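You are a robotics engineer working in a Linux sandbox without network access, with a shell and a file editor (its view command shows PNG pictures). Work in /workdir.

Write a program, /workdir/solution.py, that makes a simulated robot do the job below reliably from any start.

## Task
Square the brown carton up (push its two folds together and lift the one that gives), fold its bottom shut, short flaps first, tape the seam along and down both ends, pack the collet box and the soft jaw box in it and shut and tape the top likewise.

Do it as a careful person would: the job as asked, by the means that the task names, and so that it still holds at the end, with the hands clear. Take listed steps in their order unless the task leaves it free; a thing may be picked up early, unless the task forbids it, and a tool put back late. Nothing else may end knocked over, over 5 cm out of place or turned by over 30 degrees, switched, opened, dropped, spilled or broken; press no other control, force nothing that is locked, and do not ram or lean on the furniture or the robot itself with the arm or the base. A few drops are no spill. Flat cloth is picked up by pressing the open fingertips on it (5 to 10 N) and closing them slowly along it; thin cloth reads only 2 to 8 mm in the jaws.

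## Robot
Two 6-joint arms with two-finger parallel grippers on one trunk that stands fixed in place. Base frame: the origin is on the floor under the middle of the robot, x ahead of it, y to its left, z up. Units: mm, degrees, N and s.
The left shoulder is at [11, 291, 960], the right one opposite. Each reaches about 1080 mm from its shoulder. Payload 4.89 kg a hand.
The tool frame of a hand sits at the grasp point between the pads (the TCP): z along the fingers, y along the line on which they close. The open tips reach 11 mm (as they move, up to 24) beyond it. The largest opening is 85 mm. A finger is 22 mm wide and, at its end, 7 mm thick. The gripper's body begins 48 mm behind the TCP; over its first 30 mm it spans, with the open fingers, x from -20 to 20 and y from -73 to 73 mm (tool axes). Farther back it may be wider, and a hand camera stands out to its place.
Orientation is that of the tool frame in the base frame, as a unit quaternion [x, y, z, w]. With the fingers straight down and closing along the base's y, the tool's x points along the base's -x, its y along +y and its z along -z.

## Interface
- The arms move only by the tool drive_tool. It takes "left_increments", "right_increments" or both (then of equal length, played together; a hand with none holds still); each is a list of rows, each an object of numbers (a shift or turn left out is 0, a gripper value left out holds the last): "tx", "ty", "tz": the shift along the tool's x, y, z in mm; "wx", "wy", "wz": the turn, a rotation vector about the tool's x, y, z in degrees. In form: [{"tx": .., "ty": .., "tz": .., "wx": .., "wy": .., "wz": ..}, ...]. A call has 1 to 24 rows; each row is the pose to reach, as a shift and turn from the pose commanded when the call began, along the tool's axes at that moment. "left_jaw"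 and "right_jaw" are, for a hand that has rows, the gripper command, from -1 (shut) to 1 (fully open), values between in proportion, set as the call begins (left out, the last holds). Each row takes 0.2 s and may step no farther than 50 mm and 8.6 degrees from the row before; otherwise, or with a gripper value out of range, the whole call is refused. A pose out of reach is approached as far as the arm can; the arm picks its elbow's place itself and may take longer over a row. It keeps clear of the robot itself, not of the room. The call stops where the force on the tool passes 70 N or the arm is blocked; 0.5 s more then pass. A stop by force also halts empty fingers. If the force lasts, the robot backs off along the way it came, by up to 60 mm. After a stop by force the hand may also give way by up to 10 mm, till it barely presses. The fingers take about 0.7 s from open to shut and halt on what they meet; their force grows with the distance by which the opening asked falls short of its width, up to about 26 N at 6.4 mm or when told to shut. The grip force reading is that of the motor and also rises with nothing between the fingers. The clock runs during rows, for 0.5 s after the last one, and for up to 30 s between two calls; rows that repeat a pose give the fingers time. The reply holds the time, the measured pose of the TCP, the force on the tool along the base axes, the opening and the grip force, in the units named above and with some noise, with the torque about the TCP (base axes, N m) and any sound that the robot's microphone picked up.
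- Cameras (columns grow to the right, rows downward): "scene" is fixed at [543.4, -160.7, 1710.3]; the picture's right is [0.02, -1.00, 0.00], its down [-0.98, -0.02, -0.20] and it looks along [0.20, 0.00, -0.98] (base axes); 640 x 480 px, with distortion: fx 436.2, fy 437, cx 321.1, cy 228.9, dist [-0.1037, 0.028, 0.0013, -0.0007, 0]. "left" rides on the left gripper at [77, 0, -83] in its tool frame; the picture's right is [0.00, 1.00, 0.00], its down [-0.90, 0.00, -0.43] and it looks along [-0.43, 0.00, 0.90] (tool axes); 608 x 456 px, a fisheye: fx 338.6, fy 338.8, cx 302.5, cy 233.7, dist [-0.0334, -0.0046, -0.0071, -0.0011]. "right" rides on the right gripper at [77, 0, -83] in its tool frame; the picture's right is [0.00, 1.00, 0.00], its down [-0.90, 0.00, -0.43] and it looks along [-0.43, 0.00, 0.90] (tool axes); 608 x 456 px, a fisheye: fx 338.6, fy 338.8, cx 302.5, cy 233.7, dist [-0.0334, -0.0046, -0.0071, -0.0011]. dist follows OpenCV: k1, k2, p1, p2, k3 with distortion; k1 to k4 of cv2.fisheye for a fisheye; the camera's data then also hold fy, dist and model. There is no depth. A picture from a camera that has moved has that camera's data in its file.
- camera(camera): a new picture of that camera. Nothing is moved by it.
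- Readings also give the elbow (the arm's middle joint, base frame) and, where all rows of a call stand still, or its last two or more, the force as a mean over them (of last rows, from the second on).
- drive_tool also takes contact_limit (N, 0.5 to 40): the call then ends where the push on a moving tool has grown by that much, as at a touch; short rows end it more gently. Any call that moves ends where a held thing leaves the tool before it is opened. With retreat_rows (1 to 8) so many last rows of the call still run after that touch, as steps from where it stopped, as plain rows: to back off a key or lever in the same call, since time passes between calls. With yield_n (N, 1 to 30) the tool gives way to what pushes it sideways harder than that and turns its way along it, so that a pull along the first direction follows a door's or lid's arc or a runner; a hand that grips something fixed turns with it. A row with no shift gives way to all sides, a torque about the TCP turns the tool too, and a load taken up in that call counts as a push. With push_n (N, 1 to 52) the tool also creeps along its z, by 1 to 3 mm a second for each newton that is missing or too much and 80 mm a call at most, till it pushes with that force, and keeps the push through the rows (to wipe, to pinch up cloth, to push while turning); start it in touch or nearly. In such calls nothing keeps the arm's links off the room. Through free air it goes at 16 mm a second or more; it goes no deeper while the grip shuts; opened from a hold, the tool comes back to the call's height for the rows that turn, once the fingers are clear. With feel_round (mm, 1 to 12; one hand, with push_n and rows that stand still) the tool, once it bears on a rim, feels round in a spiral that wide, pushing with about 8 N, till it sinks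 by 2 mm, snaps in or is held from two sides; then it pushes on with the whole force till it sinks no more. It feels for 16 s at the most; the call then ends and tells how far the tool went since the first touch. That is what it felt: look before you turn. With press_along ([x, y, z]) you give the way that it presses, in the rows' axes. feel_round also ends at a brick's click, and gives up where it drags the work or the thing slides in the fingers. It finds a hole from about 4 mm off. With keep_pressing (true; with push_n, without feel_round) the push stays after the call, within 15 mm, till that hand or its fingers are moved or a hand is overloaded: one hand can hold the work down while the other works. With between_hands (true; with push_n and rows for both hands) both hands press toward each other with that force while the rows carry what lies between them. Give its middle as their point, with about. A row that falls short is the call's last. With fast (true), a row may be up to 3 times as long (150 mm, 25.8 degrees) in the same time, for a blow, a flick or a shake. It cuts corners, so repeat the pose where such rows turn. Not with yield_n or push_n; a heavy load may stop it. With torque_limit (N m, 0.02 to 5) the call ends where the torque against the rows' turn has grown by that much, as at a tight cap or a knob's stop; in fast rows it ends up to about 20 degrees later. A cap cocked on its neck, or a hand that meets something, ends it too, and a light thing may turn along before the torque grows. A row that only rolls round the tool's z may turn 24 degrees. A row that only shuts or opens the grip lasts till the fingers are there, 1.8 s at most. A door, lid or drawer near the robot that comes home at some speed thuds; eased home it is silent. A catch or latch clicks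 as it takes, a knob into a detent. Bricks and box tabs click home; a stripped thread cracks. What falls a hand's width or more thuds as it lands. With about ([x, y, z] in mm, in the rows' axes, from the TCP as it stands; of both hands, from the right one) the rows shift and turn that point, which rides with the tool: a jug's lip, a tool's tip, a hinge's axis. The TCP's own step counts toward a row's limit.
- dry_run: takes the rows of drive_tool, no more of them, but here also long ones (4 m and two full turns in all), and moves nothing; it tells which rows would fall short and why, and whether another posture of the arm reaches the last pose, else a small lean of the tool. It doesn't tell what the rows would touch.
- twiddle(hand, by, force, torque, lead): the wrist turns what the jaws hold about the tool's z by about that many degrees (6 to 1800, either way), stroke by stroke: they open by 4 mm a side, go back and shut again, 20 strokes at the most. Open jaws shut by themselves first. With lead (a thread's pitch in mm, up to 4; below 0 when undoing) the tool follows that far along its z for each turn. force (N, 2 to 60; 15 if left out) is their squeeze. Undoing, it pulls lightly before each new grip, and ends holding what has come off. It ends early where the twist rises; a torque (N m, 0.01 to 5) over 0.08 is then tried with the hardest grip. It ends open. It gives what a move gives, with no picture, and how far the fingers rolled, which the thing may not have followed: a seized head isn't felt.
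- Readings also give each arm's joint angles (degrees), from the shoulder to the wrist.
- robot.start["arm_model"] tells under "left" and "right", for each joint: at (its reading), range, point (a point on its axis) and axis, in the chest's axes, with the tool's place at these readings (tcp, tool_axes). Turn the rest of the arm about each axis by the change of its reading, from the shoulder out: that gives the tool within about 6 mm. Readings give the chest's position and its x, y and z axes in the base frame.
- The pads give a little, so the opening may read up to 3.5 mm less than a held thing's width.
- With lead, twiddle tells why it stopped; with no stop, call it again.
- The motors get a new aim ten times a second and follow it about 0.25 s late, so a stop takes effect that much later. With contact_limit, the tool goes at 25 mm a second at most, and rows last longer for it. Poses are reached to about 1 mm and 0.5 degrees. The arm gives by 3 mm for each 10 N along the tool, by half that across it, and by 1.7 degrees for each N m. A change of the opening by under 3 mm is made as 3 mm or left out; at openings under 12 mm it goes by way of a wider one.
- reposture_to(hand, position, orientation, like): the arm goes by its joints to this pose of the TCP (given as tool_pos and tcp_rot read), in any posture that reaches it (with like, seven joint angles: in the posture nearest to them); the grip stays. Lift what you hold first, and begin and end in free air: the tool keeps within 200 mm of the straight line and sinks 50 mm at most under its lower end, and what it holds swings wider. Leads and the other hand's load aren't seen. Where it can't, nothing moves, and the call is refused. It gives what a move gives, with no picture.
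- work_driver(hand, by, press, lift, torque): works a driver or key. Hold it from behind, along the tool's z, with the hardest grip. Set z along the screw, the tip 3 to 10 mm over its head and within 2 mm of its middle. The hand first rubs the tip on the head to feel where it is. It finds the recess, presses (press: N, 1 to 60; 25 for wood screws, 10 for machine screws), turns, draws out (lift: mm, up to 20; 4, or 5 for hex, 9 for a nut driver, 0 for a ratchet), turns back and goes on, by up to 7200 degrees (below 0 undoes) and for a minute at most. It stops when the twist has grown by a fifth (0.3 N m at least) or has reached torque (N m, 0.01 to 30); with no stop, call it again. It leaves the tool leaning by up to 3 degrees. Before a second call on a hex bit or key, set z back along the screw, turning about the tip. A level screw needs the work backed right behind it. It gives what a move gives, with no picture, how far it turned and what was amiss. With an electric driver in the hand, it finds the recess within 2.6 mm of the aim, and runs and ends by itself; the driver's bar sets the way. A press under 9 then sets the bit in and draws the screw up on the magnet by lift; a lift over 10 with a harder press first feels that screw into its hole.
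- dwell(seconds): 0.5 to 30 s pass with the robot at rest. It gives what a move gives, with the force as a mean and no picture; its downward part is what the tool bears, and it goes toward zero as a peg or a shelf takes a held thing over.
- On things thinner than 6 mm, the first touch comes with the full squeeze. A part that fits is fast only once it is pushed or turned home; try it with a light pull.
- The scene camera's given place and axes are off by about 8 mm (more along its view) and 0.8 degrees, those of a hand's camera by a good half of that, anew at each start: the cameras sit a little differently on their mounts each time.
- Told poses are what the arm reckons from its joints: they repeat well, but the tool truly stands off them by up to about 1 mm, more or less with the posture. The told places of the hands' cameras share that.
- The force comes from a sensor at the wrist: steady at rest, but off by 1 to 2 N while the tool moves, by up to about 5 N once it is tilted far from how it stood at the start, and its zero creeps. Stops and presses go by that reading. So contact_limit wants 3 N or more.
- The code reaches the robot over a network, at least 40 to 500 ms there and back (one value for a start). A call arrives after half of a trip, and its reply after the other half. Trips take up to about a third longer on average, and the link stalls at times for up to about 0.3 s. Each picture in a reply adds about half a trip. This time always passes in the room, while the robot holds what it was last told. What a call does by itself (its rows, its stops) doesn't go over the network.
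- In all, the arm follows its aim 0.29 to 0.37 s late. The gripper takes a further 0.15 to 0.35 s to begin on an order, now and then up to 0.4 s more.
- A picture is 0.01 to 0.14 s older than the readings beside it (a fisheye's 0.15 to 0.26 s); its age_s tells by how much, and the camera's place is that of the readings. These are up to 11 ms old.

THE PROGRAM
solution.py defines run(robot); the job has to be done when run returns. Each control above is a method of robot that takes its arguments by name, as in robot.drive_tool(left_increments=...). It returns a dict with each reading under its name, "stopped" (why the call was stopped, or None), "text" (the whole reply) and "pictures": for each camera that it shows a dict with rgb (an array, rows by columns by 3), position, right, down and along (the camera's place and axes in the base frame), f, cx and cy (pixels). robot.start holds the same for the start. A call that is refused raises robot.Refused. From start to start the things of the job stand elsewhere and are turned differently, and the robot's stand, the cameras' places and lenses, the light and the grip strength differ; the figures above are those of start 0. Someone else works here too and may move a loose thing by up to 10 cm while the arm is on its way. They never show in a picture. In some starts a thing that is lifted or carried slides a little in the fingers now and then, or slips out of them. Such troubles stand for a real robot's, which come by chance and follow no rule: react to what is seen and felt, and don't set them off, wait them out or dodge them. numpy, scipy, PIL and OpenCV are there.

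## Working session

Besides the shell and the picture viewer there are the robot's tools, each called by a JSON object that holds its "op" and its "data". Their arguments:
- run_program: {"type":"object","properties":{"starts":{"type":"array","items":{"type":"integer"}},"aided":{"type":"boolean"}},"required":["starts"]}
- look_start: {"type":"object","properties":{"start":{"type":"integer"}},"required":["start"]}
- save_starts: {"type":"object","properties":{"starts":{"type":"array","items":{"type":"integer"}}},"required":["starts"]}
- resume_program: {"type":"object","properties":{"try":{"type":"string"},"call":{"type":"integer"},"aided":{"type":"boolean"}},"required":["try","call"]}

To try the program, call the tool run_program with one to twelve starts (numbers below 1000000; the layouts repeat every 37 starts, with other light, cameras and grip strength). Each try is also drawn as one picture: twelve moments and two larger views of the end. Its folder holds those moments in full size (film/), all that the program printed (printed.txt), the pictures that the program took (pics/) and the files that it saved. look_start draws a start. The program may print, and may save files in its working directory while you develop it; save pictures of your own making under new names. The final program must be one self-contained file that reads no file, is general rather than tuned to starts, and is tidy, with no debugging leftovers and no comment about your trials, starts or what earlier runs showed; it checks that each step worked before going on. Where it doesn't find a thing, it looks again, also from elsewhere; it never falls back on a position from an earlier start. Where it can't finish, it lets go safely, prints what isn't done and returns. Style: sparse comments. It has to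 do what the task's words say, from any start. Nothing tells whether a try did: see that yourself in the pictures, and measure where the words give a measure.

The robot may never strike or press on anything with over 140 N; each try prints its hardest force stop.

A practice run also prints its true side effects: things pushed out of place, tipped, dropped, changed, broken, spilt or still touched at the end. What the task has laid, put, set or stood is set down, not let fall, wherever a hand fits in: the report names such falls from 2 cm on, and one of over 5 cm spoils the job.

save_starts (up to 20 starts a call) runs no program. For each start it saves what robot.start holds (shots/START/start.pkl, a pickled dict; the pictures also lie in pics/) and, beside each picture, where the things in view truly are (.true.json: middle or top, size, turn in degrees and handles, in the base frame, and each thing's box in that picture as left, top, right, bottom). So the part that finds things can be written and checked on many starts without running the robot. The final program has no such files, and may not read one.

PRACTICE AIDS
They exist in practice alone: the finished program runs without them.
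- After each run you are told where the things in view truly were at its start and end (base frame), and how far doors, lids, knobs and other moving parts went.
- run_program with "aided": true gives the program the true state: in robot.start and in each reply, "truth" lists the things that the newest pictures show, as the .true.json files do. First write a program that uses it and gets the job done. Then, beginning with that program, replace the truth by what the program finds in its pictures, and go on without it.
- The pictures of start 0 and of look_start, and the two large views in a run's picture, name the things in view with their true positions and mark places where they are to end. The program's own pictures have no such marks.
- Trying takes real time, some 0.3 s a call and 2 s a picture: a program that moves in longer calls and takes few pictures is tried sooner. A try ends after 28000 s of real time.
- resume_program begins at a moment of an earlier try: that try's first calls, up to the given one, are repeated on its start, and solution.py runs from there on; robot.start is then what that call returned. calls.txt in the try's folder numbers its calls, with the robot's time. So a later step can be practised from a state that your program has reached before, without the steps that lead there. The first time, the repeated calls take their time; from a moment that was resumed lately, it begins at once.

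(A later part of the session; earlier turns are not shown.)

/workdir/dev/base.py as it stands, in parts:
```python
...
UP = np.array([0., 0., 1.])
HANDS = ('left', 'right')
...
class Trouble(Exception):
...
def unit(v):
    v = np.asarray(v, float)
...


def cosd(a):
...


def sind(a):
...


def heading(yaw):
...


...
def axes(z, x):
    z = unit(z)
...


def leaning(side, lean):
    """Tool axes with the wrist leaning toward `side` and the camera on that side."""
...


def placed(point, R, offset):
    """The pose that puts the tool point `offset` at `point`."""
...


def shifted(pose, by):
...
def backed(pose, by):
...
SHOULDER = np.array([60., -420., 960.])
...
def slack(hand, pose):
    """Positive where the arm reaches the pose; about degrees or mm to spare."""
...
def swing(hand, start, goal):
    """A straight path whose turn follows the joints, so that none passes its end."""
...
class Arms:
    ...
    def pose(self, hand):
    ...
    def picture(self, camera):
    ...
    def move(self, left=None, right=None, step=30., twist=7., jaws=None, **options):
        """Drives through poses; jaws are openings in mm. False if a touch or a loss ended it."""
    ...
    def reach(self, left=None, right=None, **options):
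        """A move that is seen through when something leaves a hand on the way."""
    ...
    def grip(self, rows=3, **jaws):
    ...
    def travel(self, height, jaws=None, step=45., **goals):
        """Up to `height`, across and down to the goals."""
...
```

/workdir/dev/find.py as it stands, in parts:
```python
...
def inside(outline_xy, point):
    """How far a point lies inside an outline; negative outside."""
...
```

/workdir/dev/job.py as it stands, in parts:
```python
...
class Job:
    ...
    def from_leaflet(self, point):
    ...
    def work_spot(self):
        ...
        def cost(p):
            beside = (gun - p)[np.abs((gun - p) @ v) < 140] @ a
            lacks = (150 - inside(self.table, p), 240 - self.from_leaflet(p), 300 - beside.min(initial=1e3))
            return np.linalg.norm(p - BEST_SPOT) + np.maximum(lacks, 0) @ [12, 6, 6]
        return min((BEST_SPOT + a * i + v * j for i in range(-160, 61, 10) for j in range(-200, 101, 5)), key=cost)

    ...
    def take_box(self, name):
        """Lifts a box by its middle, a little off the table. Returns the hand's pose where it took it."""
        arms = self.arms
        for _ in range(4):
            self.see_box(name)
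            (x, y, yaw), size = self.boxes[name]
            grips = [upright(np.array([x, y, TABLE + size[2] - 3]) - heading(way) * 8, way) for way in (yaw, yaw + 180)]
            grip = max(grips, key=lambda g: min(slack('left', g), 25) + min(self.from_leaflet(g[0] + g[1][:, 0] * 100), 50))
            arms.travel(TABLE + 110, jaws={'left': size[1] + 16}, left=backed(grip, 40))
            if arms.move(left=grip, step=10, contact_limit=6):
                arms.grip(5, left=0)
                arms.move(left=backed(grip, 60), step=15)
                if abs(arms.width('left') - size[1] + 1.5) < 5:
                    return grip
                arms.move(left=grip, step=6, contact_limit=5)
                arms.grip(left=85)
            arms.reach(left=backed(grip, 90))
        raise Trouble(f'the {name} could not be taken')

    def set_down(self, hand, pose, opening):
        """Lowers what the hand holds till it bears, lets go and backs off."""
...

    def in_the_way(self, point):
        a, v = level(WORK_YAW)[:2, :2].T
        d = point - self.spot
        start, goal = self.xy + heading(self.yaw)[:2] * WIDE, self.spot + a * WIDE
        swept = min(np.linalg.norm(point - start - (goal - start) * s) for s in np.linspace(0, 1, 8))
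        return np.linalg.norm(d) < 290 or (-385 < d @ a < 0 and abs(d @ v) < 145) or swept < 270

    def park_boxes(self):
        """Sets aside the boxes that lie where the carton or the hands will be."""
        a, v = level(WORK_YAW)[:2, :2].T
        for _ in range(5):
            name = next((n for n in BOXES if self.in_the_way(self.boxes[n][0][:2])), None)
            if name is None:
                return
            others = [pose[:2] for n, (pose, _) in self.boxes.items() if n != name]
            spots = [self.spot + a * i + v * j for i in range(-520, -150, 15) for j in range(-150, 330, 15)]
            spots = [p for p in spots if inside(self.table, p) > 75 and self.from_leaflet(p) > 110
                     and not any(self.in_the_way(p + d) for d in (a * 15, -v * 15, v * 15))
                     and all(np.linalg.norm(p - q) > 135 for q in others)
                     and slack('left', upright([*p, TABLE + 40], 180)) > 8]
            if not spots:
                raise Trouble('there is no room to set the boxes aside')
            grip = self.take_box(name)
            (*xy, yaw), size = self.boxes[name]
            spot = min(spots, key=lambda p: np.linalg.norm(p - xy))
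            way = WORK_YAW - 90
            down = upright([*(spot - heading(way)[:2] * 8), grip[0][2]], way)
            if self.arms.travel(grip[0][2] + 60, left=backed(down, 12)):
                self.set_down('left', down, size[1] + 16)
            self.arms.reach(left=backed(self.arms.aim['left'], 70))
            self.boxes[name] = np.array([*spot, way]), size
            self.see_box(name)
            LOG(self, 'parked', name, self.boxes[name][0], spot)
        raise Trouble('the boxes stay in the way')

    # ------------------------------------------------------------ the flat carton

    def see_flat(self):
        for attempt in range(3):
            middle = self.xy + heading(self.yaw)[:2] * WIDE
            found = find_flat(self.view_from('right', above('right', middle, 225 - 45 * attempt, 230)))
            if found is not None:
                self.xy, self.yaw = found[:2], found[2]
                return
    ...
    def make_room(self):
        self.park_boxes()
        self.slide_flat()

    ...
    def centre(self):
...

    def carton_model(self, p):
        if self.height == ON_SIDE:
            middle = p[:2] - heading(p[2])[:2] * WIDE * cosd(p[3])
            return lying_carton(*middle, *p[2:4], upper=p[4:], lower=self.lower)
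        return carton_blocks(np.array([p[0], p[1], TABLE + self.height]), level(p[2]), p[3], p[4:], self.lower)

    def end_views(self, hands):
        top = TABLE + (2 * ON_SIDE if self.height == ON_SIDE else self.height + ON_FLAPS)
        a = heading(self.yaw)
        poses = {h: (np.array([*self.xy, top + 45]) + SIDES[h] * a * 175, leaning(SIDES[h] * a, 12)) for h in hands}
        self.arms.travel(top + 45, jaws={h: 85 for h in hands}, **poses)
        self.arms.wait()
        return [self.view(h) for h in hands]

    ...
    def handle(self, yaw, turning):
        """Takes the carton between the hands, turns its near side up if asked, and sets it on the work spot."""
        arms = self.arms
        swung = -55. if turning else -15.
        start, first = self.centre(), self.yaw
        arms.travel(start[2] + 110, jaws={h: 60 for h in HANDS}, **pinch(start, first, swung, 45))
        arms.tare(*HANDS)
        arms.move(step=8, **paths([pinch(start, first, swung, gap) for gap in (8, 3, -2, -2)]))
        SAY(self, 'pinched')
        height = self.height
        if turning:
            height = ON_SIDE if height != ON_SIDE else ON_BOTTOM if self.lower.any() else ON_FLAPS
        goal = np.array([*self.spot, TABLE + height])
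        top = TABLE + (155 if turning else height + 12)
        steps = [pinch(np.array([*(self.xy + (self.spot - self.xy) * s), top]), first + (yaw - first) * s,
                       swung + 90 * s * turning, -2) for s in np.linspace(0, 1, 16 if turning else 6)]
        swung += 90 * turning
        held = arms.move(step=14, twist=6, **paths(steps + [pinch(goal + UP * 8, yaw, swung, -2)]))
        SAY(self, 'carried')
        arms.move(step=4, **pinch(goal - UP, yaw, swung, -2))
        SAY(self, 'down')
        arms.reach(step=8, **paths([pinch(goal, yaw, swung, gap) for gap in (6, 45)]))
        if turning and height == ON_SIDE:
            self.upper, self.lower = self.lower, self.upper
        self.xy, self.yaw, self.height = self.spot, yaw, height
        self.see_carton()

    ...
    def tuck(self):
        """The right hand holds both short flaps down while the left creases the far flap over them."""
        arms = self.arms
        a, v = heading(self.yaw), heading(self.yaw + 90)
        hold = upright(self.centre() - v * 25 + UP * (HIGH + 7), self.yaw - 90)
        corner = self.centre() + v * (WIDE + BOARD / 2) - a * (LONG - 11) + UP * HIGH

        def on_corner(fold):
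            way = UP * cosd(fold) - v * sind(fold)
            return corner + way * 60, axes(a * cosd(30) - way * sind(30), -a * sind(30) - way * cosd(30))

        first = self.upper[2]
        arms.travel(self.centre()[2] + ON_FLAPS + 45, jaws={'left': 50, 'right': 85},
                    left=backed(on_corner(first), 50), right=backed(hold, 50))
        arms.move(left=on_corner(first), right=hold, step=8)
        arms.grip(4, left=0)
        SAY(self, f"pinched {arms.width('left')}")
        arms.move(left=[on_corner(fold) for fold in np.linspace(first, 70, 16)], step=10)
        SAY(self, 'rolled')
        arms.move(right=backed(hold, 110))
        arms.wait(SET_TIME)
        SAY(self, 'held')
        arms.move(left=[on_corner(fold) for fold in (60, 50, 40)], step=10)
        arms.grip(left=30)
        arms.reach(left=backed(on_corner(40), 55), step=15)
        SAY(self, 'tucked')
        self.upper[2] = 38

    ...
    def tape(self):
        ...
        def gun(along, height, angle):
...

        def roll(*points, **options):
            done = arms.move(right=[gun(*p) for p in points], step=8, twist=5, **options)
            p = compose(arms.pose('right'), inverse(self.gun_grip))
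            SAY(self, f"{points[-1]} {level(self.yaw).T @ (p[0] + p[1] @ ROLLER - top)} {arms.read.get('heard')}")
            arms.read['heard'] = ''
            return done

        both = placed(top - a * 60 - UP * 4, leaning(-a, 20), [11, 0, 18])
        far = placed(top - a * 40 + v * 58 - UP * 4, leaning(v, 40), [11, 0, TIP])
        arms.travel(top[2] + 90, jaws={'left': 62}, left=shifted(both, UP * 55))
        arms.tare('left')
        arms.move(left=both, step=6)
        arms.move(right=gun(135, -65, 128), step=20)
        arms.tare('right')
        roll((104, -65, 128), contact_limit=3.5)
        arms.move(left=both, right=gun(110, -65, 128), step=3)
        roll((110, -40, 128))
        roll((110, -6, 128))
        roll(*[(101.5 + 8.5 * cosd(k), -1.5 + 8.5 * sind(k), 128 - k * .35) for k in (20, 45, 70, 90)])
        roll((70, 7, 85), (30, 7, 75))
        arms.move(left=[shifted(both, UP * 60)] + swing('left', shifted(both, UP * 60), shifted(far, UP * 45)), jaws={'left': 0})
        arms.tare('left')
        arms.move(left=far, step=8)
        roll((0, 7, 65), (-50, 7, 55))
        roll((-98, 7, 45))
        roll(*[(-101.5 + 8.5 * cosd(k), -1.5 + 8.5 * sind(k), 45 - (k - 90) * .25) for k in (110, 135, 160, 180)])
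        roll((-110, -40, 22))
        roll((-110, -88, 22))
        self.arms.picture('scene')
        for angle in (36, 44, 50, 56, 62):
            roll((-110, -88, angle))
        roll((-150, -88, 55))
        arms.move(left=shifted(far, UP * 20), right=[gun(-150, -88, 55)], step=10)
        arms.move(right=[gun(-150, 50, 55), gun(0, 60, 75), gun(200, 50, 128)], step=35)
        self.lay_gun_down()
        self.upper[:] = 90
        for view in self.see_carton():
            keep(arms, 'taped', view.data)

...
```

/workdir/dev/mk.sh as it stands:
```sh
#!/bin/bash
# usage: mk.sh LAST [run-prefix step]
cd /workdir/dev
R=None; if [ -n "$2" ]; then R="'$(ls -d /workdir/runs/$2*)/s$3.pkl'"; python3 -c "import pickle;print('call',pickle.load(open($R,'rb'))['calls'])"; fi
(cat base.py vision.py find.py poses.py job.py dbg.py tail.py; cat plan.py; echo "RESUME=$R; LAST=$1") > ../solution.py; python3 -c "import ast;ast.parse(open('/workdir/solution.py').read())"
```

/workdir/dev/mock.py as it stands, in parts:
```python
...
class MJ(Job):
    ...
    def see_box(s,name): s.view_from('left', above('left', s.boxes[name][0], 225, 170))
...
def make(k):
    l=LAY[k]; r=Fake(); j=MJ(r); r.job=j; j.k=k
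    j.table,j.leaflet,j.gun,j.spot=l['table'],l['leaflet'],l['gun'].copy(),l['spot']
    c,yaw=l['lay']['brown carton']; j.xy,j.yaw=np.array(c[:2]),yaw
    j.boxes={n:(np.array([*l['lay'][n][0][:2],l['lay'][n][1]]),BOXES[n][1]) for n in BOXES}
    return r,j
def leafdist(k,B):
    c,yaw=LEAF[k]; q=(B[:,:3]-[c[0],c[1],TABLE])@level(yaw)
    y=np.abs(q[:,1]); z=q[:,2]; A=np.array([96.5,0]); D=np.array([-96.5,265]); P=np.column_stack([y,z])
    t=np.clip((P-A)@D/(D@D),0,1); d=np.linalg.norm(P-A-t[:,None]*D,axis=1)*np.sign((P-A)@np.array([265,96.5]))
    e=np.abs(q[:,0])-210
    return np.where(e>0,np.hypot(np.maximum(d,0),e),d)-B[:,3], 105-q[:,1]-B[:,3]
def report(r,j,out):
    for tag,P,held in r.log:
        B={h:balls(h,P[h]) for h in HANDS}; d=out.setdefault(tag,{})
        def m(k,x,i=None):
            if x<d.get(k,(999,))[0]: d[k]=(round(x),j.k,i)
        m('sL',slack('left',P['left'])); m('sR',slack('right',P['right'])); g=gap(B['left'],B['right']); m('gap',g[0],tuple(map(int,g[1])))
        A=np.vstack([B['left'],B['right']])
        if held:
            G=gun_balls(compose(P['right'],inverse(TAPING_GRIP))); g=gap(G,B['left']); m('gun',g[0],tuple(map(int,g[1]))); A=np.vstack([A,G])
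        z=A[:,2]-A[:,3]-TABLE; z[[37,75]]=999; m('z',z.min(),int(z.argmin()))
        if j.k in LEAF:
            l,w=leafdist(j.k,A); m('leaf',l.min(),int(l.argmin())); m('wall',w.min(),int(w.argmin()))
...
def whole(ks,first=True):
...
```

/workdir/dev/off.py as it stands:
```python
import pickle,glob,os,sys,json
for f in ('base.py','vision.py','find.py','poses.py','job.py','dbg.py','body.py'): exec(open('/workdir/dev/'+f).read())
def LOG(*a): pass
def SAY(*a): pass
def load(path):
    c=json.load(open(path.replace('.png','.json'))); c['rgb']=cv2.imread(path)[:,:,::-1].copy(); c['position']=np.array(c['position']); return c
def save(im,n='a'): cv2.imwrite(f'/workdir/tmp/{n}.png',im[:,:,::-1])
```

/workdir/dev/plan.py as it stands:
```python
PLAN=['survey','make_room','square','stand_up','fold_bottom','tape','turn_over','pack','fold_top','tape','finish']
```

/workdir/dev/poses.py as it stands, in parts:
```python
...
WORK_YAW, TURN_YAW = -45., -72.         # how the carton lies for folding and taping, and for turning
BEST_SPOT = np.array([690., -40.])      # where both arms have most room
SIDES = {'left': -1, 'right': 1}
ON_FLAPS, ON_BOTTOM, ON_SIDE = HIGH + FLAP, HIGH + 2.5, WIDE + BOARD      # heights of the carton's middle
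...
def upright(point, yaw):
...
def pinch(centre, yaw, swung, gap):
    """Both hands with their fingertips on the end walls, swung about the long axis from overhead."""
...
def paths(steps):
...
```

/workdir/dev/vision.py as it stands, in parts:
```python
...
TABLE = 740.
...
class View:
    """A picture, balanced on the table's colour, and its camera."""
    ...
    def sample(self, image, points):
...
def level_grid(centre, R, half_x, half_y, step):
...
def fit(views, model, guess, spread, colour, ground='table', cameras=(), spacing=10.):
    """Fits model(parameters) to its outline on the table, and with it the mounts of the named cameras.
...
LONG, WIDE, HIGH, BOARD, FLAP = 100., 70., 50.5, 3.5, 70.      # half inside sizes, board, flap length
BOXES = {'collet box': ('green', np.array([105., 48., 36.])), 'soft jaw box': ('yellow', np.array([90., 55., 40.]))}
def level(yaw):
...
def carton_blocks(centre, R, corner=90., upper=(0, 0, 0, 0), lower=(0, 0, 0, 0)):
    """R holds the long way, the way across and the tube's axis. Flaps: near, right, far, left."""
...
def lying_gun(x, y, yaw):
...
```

View /workdir/tmp/a.png

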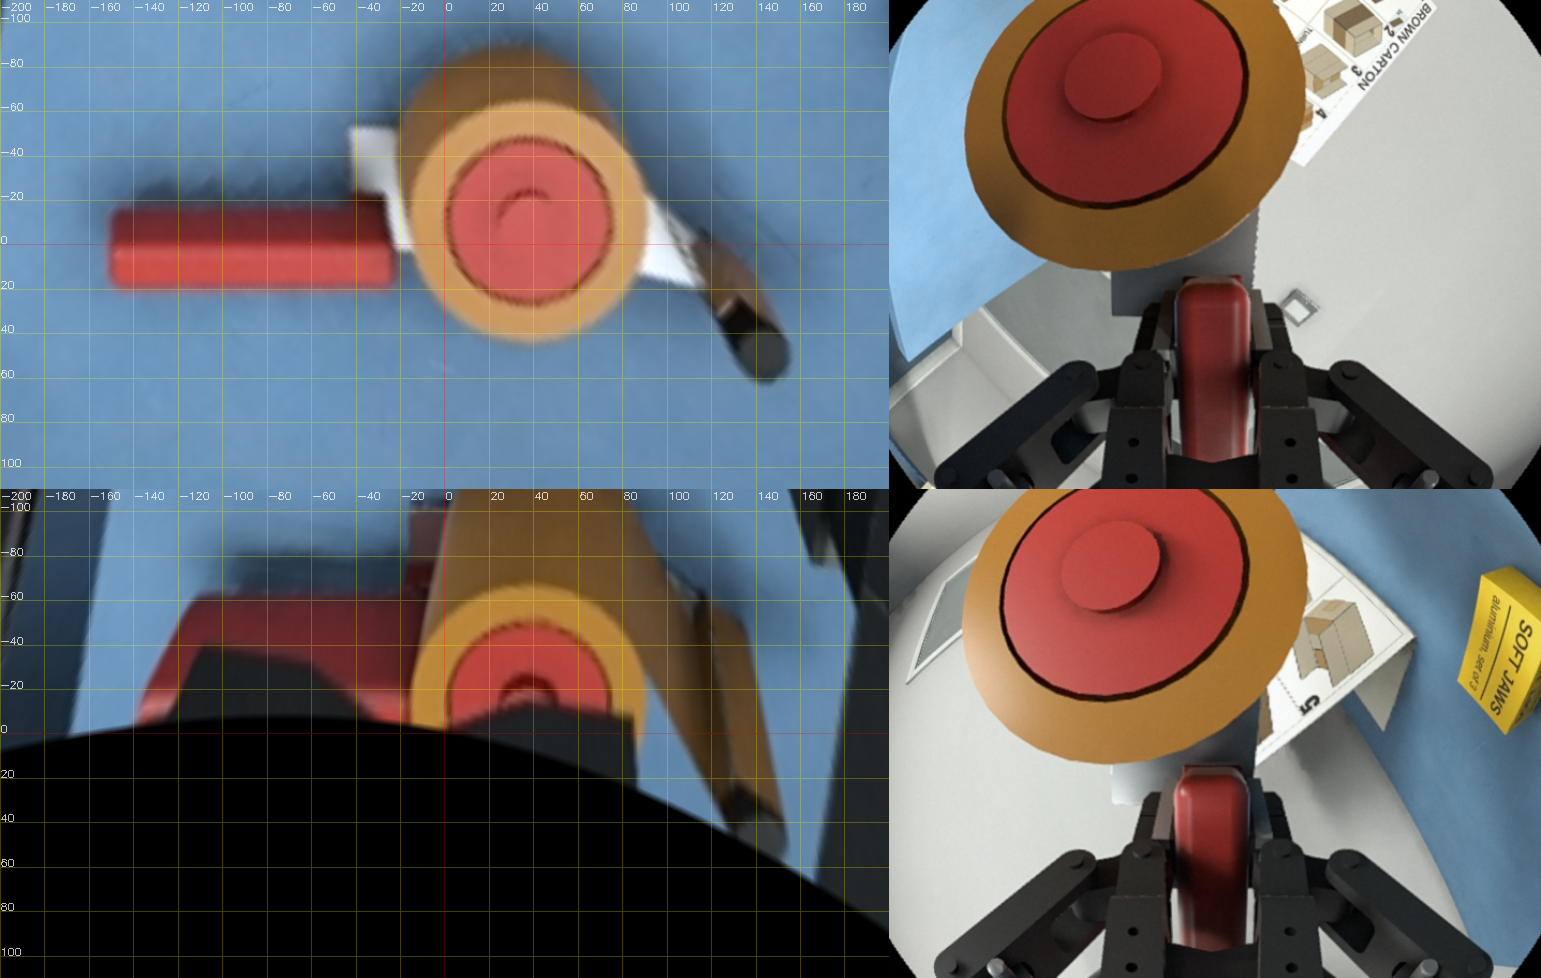

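```bash
cd /workdir; for r in runs/00[4-9]* runs/01[01]* runs/02[3-5]*; do echo $r $(ls $r/pics/*.png | xargs -n1 basename | grep -v '^000' | sed 's/.png//' | tr '\n' ' '); done; python3 - <<'E'
exec(open('/workdir/dev/off.py').read())
res=[]
for f in sorted(glob.glob('/workdir/runs/0*/pics/*.png')):
    if 'scene' in f or '/000_' in f: continue
    st=int(f.split('_start')[1].split('/')[0])
    import pickle
    LAY=pickle.load(open('/workdir/tmp/lay2.pkl','rb'))
    if st not in LAY: continue
    P=lying_gun(*LAY[st]['gun']); c=load(f); n=P[0]+P[1]@[130,30,0]; d=n-c['position']
    if np.linalg.norm(d)<330 and unit(d)@c['along']>.75: print(f,(P[1].T@-d).round())
E
```

```text
runs/004_start20 002_left 005_left 007_left 009_left 012_left 014_right 016_right 019_right 021_right 022_scene
runs/005_start4 002_right 006_right 008_right 013_right 014_scene
runs/006_start4 015_left 018_left 023_left 026_left 030_left
runs/007_start4 034_scene 039_scene 040_left
runs/008_start4 044_left 047_left 051_left 054_left 058_left 059_scene
runs/009_start20 002_scene
runs/010_start20 002_scene 023_scene 027_scene
runs/011_start20 016_left 017_right
runs/023_start17 171_left 172_scene 179_scene 180_right 187_scene 188_right
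runs/024_start17 191_right 192_scene 208_left 209_right
runs/025_start17 211_right 215_left 219_left 222_left 225_left
/workdir/runs/005_start4/pics/002_right.png [-257.  -11. -132.]
/workdir/runs/005_start4/pics/008_right.png [-257.  -11. -122.]
/workdir/runs/018_start17/pics/112_right.png [-144.  -17. -167.]
```

```bash
cd /workdir; python3 dev/sheet.py 006 left 3 1: ; cp tmp/a.png tmp/b.png; python3 dev/sheet.py 008 left 3 1:
```

```text
/workdir/runs/006_start4 4
/workdir/runs/008_start4 4
```

View /workdir/tmp/b.png

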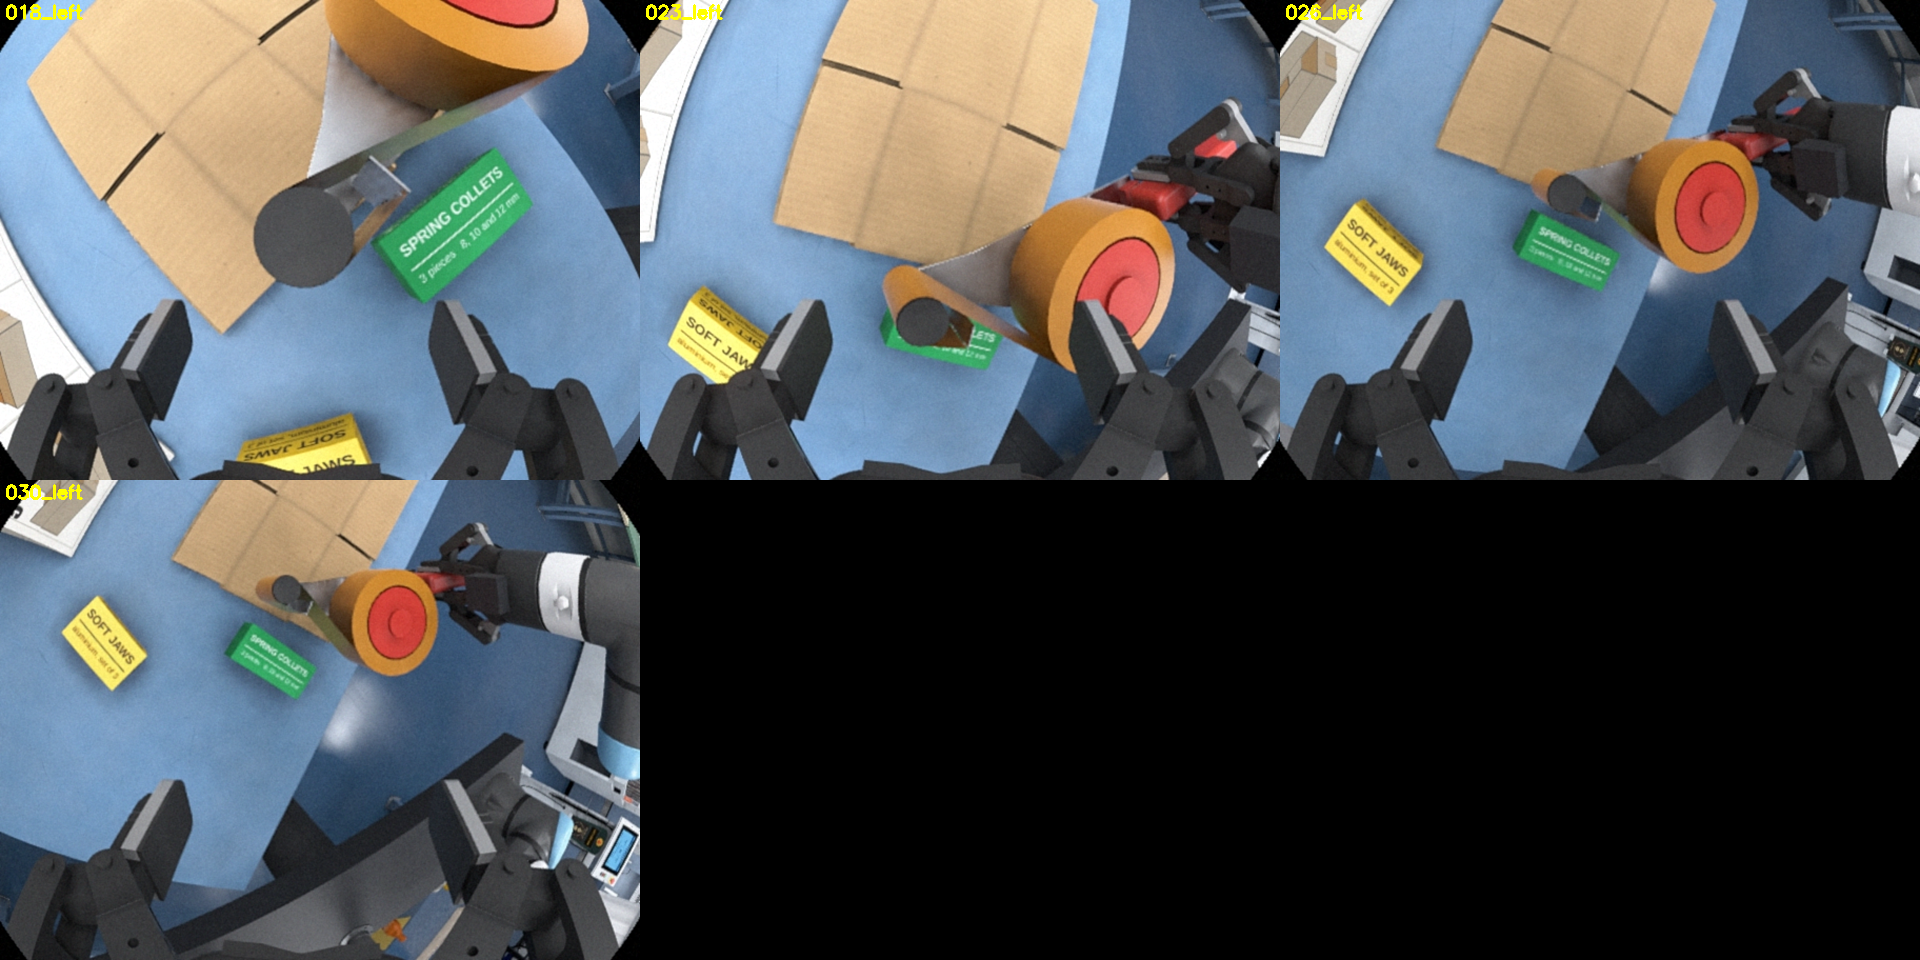

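```bash
cd /workdir; python3 - <<'E'
exec(open('/workdir/dev/off.py').read())
m={c:np.zeros(6) for c in ('scene',)+HANDS}
V=[View(h,load(f'/workdir/runs/024_start17/pics/{n}_{h}.png'),m) for n,h in ((208,'left'),(209,'right'))]
model=lambda p: carton_blocks(np.array([p[0],p[1],TABLE+ON_FLAPS]),level(p[2]),90,(90,)*4)
p,ag,no=fit(V,model,[676,-8,-76],[20,20,10],'brown'); print(p,ag,no)
ims=[]
for v,s in zip(V,(-1,1)):
    a=heading(p[2]); C=np.array([p[0],p[1],TABLE+ON_FLAPS])
    R=np.column_stack([np.cross(UP,a)*s,-UP,a]); G=level_grid(C+a*s*103.5,R,100,80,.3)
    im=np.uint8(np.clip(v.sample(v.rgb,G)*1.3,0,1)*255).copy()
    for y in range(0,-111,-10):
        c=int((80-53-y)/.3); cv2.line(im,(0,c),(90,c),(255,255,0)); cv2.putText(im,str(y),(10,c-2),0,.4,(255,255,0))
    ims.append(im)
save(np.vstack([np.hstack(ims),np.hstack([cv2.resize(np.uint8(np.clip(v.rgb,0,1)*255),(ims[0].shape[1],500)) for v in V])]))
E
```

```text
[674.6  -4.8 -76.8] 45 0.6762589928008903
```

View /workdir/tmp/a.png

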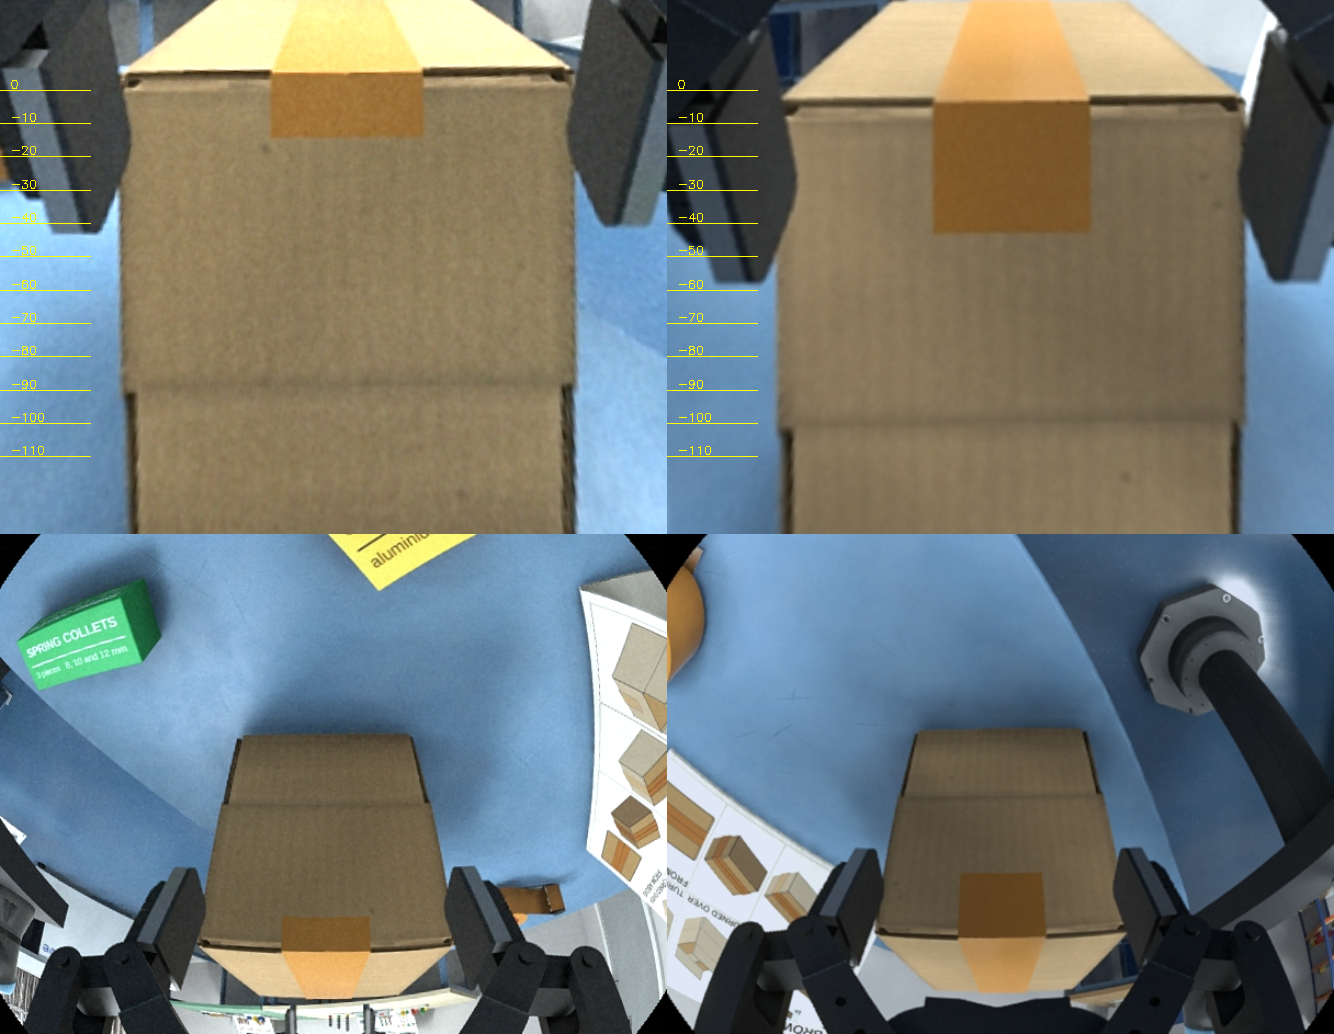

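```bash
cd /workdir/dev; python3 - <<'E'
s=open('job.py').read()
def rep(a,b):
    global s
    assert s.count(a)==1,(a,s.count(a)); s=s.replace(a,b)
rep('''        top = TABLE + (2 * ON_SIDE if self.height == ON_SIDE else self.height + ON_FLAPS)
        a = heading(self.yaw)
        poses = {h: (np.array([*self.xy, top + 45]) + SIDES[h] * a * 175, leaning(SIDES[h] * a, 12)) for h in hands}
        self.arms.travel(top + 45, jaws={h: 85 for h in hands}, **poses)
''','''        over = self.top() + 45
        poses = {}
        for h in hands:
            out = SIDES[h] * heading(self.yaw)
            options = [(np.array([*self.xy, over]) + out * (175 - 5 * k), leaning(out, 12 - k)) for k in range(13)]
            poses[h] = next((pose for pose in options if slack(h, pose) > 6), options[-1])
        self.arms.travel(over, jaws={h: 85 for h in hands}, **poses)
''')
rep('''    def carton_model(self, p):''','''    def top(self):
        if self.height == ON_SIDE:
            return TABLE + 2 * ON_SIDE
        return TABLE + self.height + HIGH + FLAP * max(cosd(self.upper).max(), 0)

    def carton_model(self, p):''')
rep("self.centre() - v * 25 + UP * (HIGH + 7)","self.centre() - v * 35 + UP * (HIGH + 7)")
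rep("axes(a * cosd(30) - way * sind(30), -a * sind(30) - way * cosd(30))","axes(a * cosd(40) - way * sind(40), -a * sind(40) - way * cosd(40))")
rep("np.linspace(first, 70, 16)","np.linspace(first, 63, 14)")
rep("for fold in (60, 50, 40)]","for fold in (55, 45, 35)]")
rep("backed(on_corner(40), 55)","backed(on_corner(35), 55)")
rep("self.upper[2] = 38","self.upper[2] = 33")
rep("placed(top - a * 60 - UP * 4, leaning(-a, 20), [11, 0, 18])","placed(top - a * 65 - UP * 4, leaning(-a, 25), [11, 0, 18])")
rep("roll((70, 7, 85), (30, 7, 75))","roll((50, 7, 95))")
rep('''        arms.move(left=[shifted(both, UP * 60)] + swing('left', shifted(both, UP * 60), shifted(far, UP * 45)), jaws={'left': 0})
''','''        off, over = shifted(both, UP * 50 - a * 30), shifted(far, UP * 45 - a * 30)
        arms.move(left=[shifted(both, UP * 30), off] + swing('left', off, over) + [shifted(far, UP * 30)], jaws={'left': 0})
''')
rep("roll((0, 7, 65), (-50, 7, 55))","roll((0, 7, 75), (-50, 7, 58))")
rep('''        roll((-110, -88, 22))
        self.arms.picture('scene')
        for angle in (36, 44, 50, 56, 62):
            roll((-110, -88, angle))
        roll((-150, -88, 55))
        arms.move(left=shifted(far, UP * 20), right=[gun(-150, -88, 55)], step=10)
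''','''        roll((-110, -84, 32))
        for angle in (38, 43, 48, 53, 58):
            if not roll((-110, -84, angle), contact_limit=5):
                roll((-110, -64, 40))
                for angle in (45, 50, 55, 60):
                    roll((-110, -64, angle))
                break
        roll((-150, -64, 55))
        arms.move(left=shifted(far, UP * 20 + v * 20), step=10)
''')
rep('''            spots = [p for p in spots if inside(self.table, p) > 75 and self.from_leaflet(p) > 110
''','''            spots = [p for p in spots if min(inside(self.table, p), inside(self.table, p + v * 110)) > 75
                     and self.from_leaflet(p) > 130
''')
rep('''            if self.arms.travel(grip[0][2] + 60, left=backed(down, 12)):
''','''            front = 1e4 if self.leaflet is None else (self.leaflet[:, 0] @ v).min() - 140
            via = [shifted(pose, np.array([*v * min(front - pose[0][:2] @ v, 0), 40])) for pose in (grip, down)]
            if self.arms.move(left=via[:1] + swing('left', *via) + [backed(down, 40), backed(down, 12)], step=35, twist=8):
''')
rep("arms.move(left=backed(grip, 60), step=15)","arms.move(left=backed(grip, 40), step=15)")
open('job.py','w').write(s)
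s=open('mock.py').read()
s=s.replace('105-q[:,1]','160-q[:,1]')
open('mock.py','w').write(s)
E
time python3 - <<'E'
exec(open('/workdir/dev/mock.py').read())
whole((21,1,18,23,36,31,26,32))
E
```

```text
21 TROUBLE there is no room to set the boxes aside
1 TROUBLE there is no room to set the boxes aside
18 TROUBLE there is no room to set the boxes aside
31 TROUBLE there is no room to set the boxes aside
26 TROUBLE there is no room to set the boxes aside
32 TROUBLE there is no room to set the boxes aside
27 64
calibrate/view_from {'sL': (3, 23, None)}
calibrate/go_home {'sL': (-6, 23, None)}
square {'sR': (4, 36, None), 'z': (2, 23, 33)}
stand_up/handle {'sR': (-15, 36, None), 'leaf': (11, 23, 28)}
stand_up/handle/see_carton/end_views {'sR': (-54, 36, None)}
fold_bottom/shut/bend_flaps {'sR': (-33, 36, None), 'gap': (43, 23, (34, 34))}
fold_bottom/shut/see_carton/end_views {'sR': (-6, 36, None)}
fold_bottom/shut/fold_long_flaps/bend_flaps {'gap': (4, 23, (34, 34))}
tape:542/take_gun/see_gun/view_from {'sR': (3, 36, None)}
tape:587 {'gap': (35, 36, (15, 34))}
tape:588/lay_gun_down {'z': (-13, 23, 80)}
turn_over/handle {'sR': (-14, 36, None), 'leaf': (-10, 23, 28)}
turn_over/handle/see_carton/end_views {'sR': (-34, 36, None), 'leaf': (10, 23, 27)}
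pack/splay/bend_flaps {'gap': (31, 36, (36, 36))}
pack/splay/see_carton/end_views {'gap': (39, 36, (36, 36))}
pack/put_in/go_home {'sR': (2, 36, None)}
fold_top/shut/bend_flaps {'sR': (-11, 36, None)}
fold_top/shut/tuck:362 {'sR': (4, 36, None)}
fold_top/shut/tuck:367 {'gap': (36, 36, (37, 35))}
fold_top/shut/fold_long_flaps/bend_flaps {'sR': (4, 36, None), 'gap': (4, 23, (34, 34))}
finish/return_gun/see_gun/view_from {'sR': (3, 36, None)}
finish/go_home {'sR': (1, 23, None)}
real	0m12.419s
user	0m12.481s
sys	0m0.084s
```

```bash
cd /workdir/dev; python3 - <<'E'
exec(open('off.py').read())
LAY=pickle.load(open('/workdir/tmp/lay2.pkl','rb'))
ims=[]
for s in (23,36,9,1,18,31,26,2):
    V=View('scene',load(f'/workdir/shots/{s}/pics/000_scene.png'),{'scene':np.zeros(6)})
    G=level_grid(np.array([760,-40,TABLE]),level(-45)@np.diag([1,-1,1]),720,520,3)
    im=np.uint8(np.clip(V.sample(V.rgb,G),0,1)*255).copy()
    M=(level(-45)@np.diag([1,-1,1]))[:2,:2]
    px=lambda p: np.int32(((np.reshape(p,(-1,2))-[760,-40])@M+[720,520])/3)
    l=LAY[s]; cv2.polylines(im,[px(l['table'])],True,(255,255,0)); cv2.polylines(im,[px(l['leaflet'])],True,(255,0,255))
    cv2.circle(im,tuple(map(int,px(l['spot'])[0])),97,(0,255,0)); cv2.putText(im,str(s),(5,20),0,.7,(0,255,255),2); ims.append(im)
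save(np.vstack([np.hstack(ims[:4]),np.hstack(ims[4:])]))
E
```

```text
(no output)
```

View /workdir/tmp/a.png

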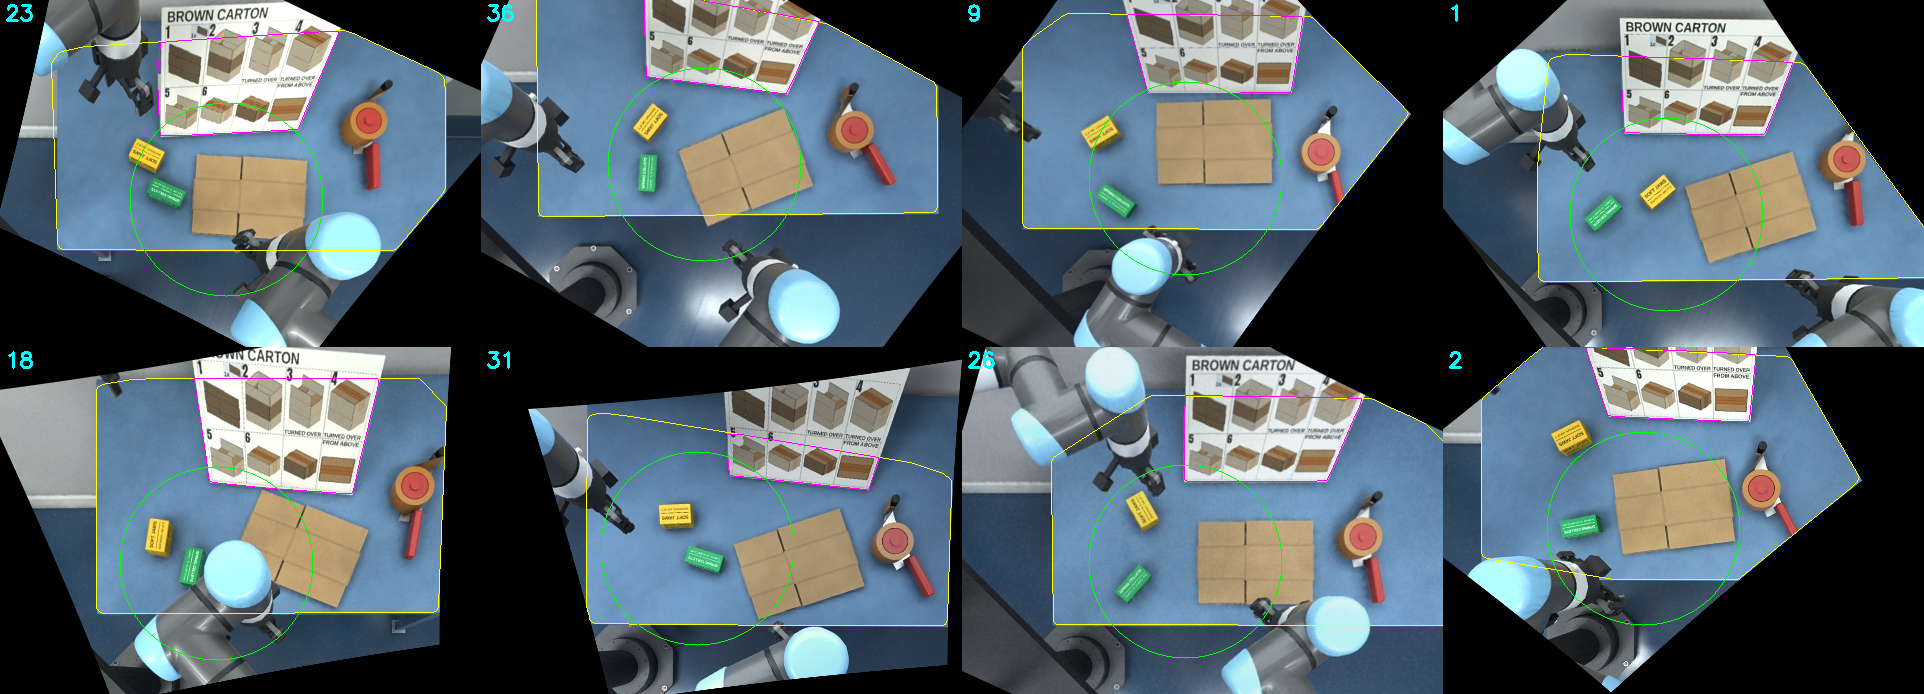

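```bash
cd /workdir/dev; python3 - <<'E'
s=open('job.py').read()
def rep(a,b):
    global s
    assert s.count(a)==1,(a,s.count(a)); s=s.replace(a,b)
rep('''            lacks = (150 - inside(self.table, p), 240 - self.from_leaflet(p), 300 - beside.min(initial=1e3))
            return np.linalg.norm(p - BEST_SPOT) + np.maximum(lacks, 0) @ [12, 6, 6]
''','''            lacks = (135 - inside(self.table, p), 245 - self.from_leaflet(p), 300 - beside.min(initial=1e3),
                     np.linalg.norm(p + a * 150 - SHOULDER[:2]) - 800)
            return np.linalg.norm(p - BEST_SPOT) + np.maximum(lacks, 0) @ [12, 6, 6, 3]
''')
i=s.index("    def in_the_way(self, point):"); k=s.index("    # ------------------------------------------------------------ the flat carton")
s=s[:i]+'''    def aside(self, point):
        """How far a box at this point would stay clear of the carton's and the hands' room."""
        a, v = level(WORK_YAW)[:2, :2].T
        d = point - self.spot
        start, goal = self.xy + heading(self.yaw)[:2] * WIDE, self.spot + a * WIDE
        swept = min(np.linalg.norm(point - start - (goal - start) * s) for s in np.linspace(0, 1, 8))
        return min(np.linalg.norm(d) - 260, max(-385 - d @ a, abs(d @ v) - 135), swept - 265)

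    def parking_spot(self, name):
        a, v = level(WORK_YAW)[:2, :2].T
        other = next(pose[:2] for n, (pose, _) in self.boxes.items() if n != name)

        def cost(p):
            lacks = (70 - inside(self.table, p), 70 - inside(self.table, p + v * 100), 115 - self.from_leaflet(p),
                     125 - np.linalg.norm(p - other), 15 - self.aside(p), 10 - slack('left', upright([*p, TABLE + 40], 180)))
            return np.linalg.norm(p - self.boxes[name][0][:2]) + np.maximum(lacks, 0) @ [40, 10, 20, 20, 15, 40]
        return min((self.spot + a * i + v * j for i in range(-520, -150, 15) for j in range(-150, 400, 15)), key=cost)

    def park_box(self, name):
        """Sets a box aside, carrying it low and round the leaflet."""
        v = heading(WORK_YAW + 90)
        spot = self.parking_spot(name)
        for _ in range(4):
            grip = self.take_box(name)
            size = self.boxes[name][1]
            down = upright([*(spot + v[:2] * 8), grip[0][2]], WORK_YAW - 90)
            front = 1e4 if self.leaflet is None else (self.leaflet[:, 0] @ v[:2]).min() - 140
            via = [shifted(pose, v * min(front - pose[0] @ v, 0) + UP * 48) for pose in (grip, down)]
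            if self.arms.move(left=via[:1] + swing('left', *via) + [backed(down, 48), backed(down, 12)], step=35, twist=8):
                self.set_down('left', down, size[1] + 16)
            self.boxes[name] = np.array([*self.arms.aim['left'][0][:2], WORK_YAW - 90]), size
            self.arms.reach(left=backed(self.arms.aim['left'], 70))
            self.see_box(name)
            LOG(self, 'parked', name, self.boxes[name][0], spot)
            if self.aside(self.boxes[name][0][:2]) > min(self.aside(spot) - 15, 0):
                return
        raise Trouble(f'the {name} stays in the way')

'''+s[k:]
rep('''        self.park_boxes()
''','''        for name in sorted(BOXES, key=lambda n: -self.aside(self.boxes[n][0][:2])):
            if self.aside(self.boxes[name][0][:2]) < 0:
                self.park_box(name)
''')
rep("arms.move(left=backed(grip, 40), step=15)","arms.move(left=backed(grip, 48), step=15)")
rep('''        arms.reach(step=8, **paths([pinch(goal, yaw, swung, gap) for gap in (6, 45)]))
''','''        arms.reach(step=8, **paths([pinch(goal, yaw, swung, gap) for gap in (6, 30)]))
        arms.move(**pinch(goal + UP * 50, yaw, -15, 40))
''')
rep("arms.move(right=[gun(-150, 50, 55), gun(0, 60, 75), gun(200, 50, 128)], step=35)","arms.move(right=[gun(-150, 30, 55), gun(0, 30, 75), gun(200, 30, 128)], step=35)")
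open('job.py','w').write(s)
s=open('mock.py').read()
s=s.replace("    return r,j\n","    j.spot=j.work_spot()\n    return r,j\n")
s=s.replace("        report(r,j,out)\n","        report(r,j,out)\n")
open('mock.py','w').write(s)
E
time python3 - <<'E'
exec(open('/workdir/dev/mock.py').read())
def LOG(j,tag,*a):
    if tag=='parked':
        p=a[2]; print(j.k,j.spot.round(),a[0][:4],(level(-45)[:2,:2].T@(p-j.spot)).round(),'aside %.0f edge %.0f leaf %.0f'%(j.aside(p),inside(j.table,p),j.from_leaflet(p)))
whole((21,1,18,23,36,31,26,32,29,4,9))
E
```

```text
21 [672. -58.] soft [-175.  225.] aside 25 edge 165 leaf 118
21 [672. -58.] coll [-265.  150.] aside 15 edge 76 leaf 230
1 [633. -97.] coll [-235.  150.] aside 15 edge 150 leaf 151
1 [633. -97.] soft [-250.  285.] aside 119 edge 122 leaf 121
18 [616. -86.] soft [-235.  150.] aside 15 edge 125 leaf 238
18 [616. -86.] coll [-160.  270.] aside 54 edge 200 leaf 133
23 [665. -79.] coll [-400.   30.] aside 15 edge 114 leaf 269
36 [662.  73.] soft [-175.  225.] aside 25 edge 228 leaf 115
36 [662.  73.] coll [-280.  150.] aside 15 edge 122 leaf 244
31 [648. -54.] soft [-220.  165.] aside 15 edge 114 leaf 321
31 [648. -54.] coll [-235. -150.] aside 15 edge 70 leaf 502
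26 [633. -97.] soft [-220.  165.] aside 15 edge 182 leaf 232
26 [633. -97.] coll [-160.  285.] aside 67 edge 155 leaf 156
32 [676. -40.] soft [-190.  210.] aside 23 edge 170 leaf 115
32 [676. -40.] coll [-295.  150.] aside 15 edge 67 leaf 236
29 [690. -40.] soft [-265.  150.] aside 15 edge 226 leaf 262
29 [690. -40.] coll [-160.  225.] aside 16 edge 268 leaf 133
4 [658. -72.] soft [-220.  165.] aside 15 edge 264 leaf 147
4 [658. -72.] coll [-400.  -45.] aside 15 edge 87 leaf 421
9 [697. -19.] soft [-235.  150.] aside 15 edge 243 leaf 183
9 [697. -19.] coll [-400.  -60.] aside 15 edge 75 leaf 449
304 730
calibrate/view_from {'sL': (3, 23, None)}
calibrate/go_home {'sL': (-6, 23, None), 'sR': (1, 9, None)}
square {'z': (2, 21, 33)}
stand_up/handle {'leaf': (23, 23, 28)}
fold_bottom/shut/bend_flaps {'gap': (43, 21, (34, 34))}
fold_bottom/shut/fold_long_flaps/bend_flaps {'gap': (4, 21, (34, 34))}
tape:580 {'gap': (32, 36, (11, 28))}
tape:581 {'gap': (36, 36, (11, 28))}
tape:592/lay_gun_down {'z': (-13, 9, 80)}
turn_over/handle {'leaf': (3, 23, 28)}
pack/splay/bend_flaps {'gap': (31, 9, (36, 36))}
pack/splay/see_carton/end_views {'gap': (39, 9, (36, 36))}
fold_top/shut/tuck:371 {'gap': (36, 9, (37, 35))}
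fold_top/shut/fold_long_flaps/bend_flaps {'gap': (4, 21, (34, 34))}
finish/return_gun/see_gun/view_from {'sR': (3, 31, None)}
finish/go_home {'sR': (1, 23, None)}
real	1m6.592s
user	1m6.397s
sys	0m0.199s
```

```bash
cd /workdir/dev
./mk.sh 11 027 2
```

```text
call 82
```

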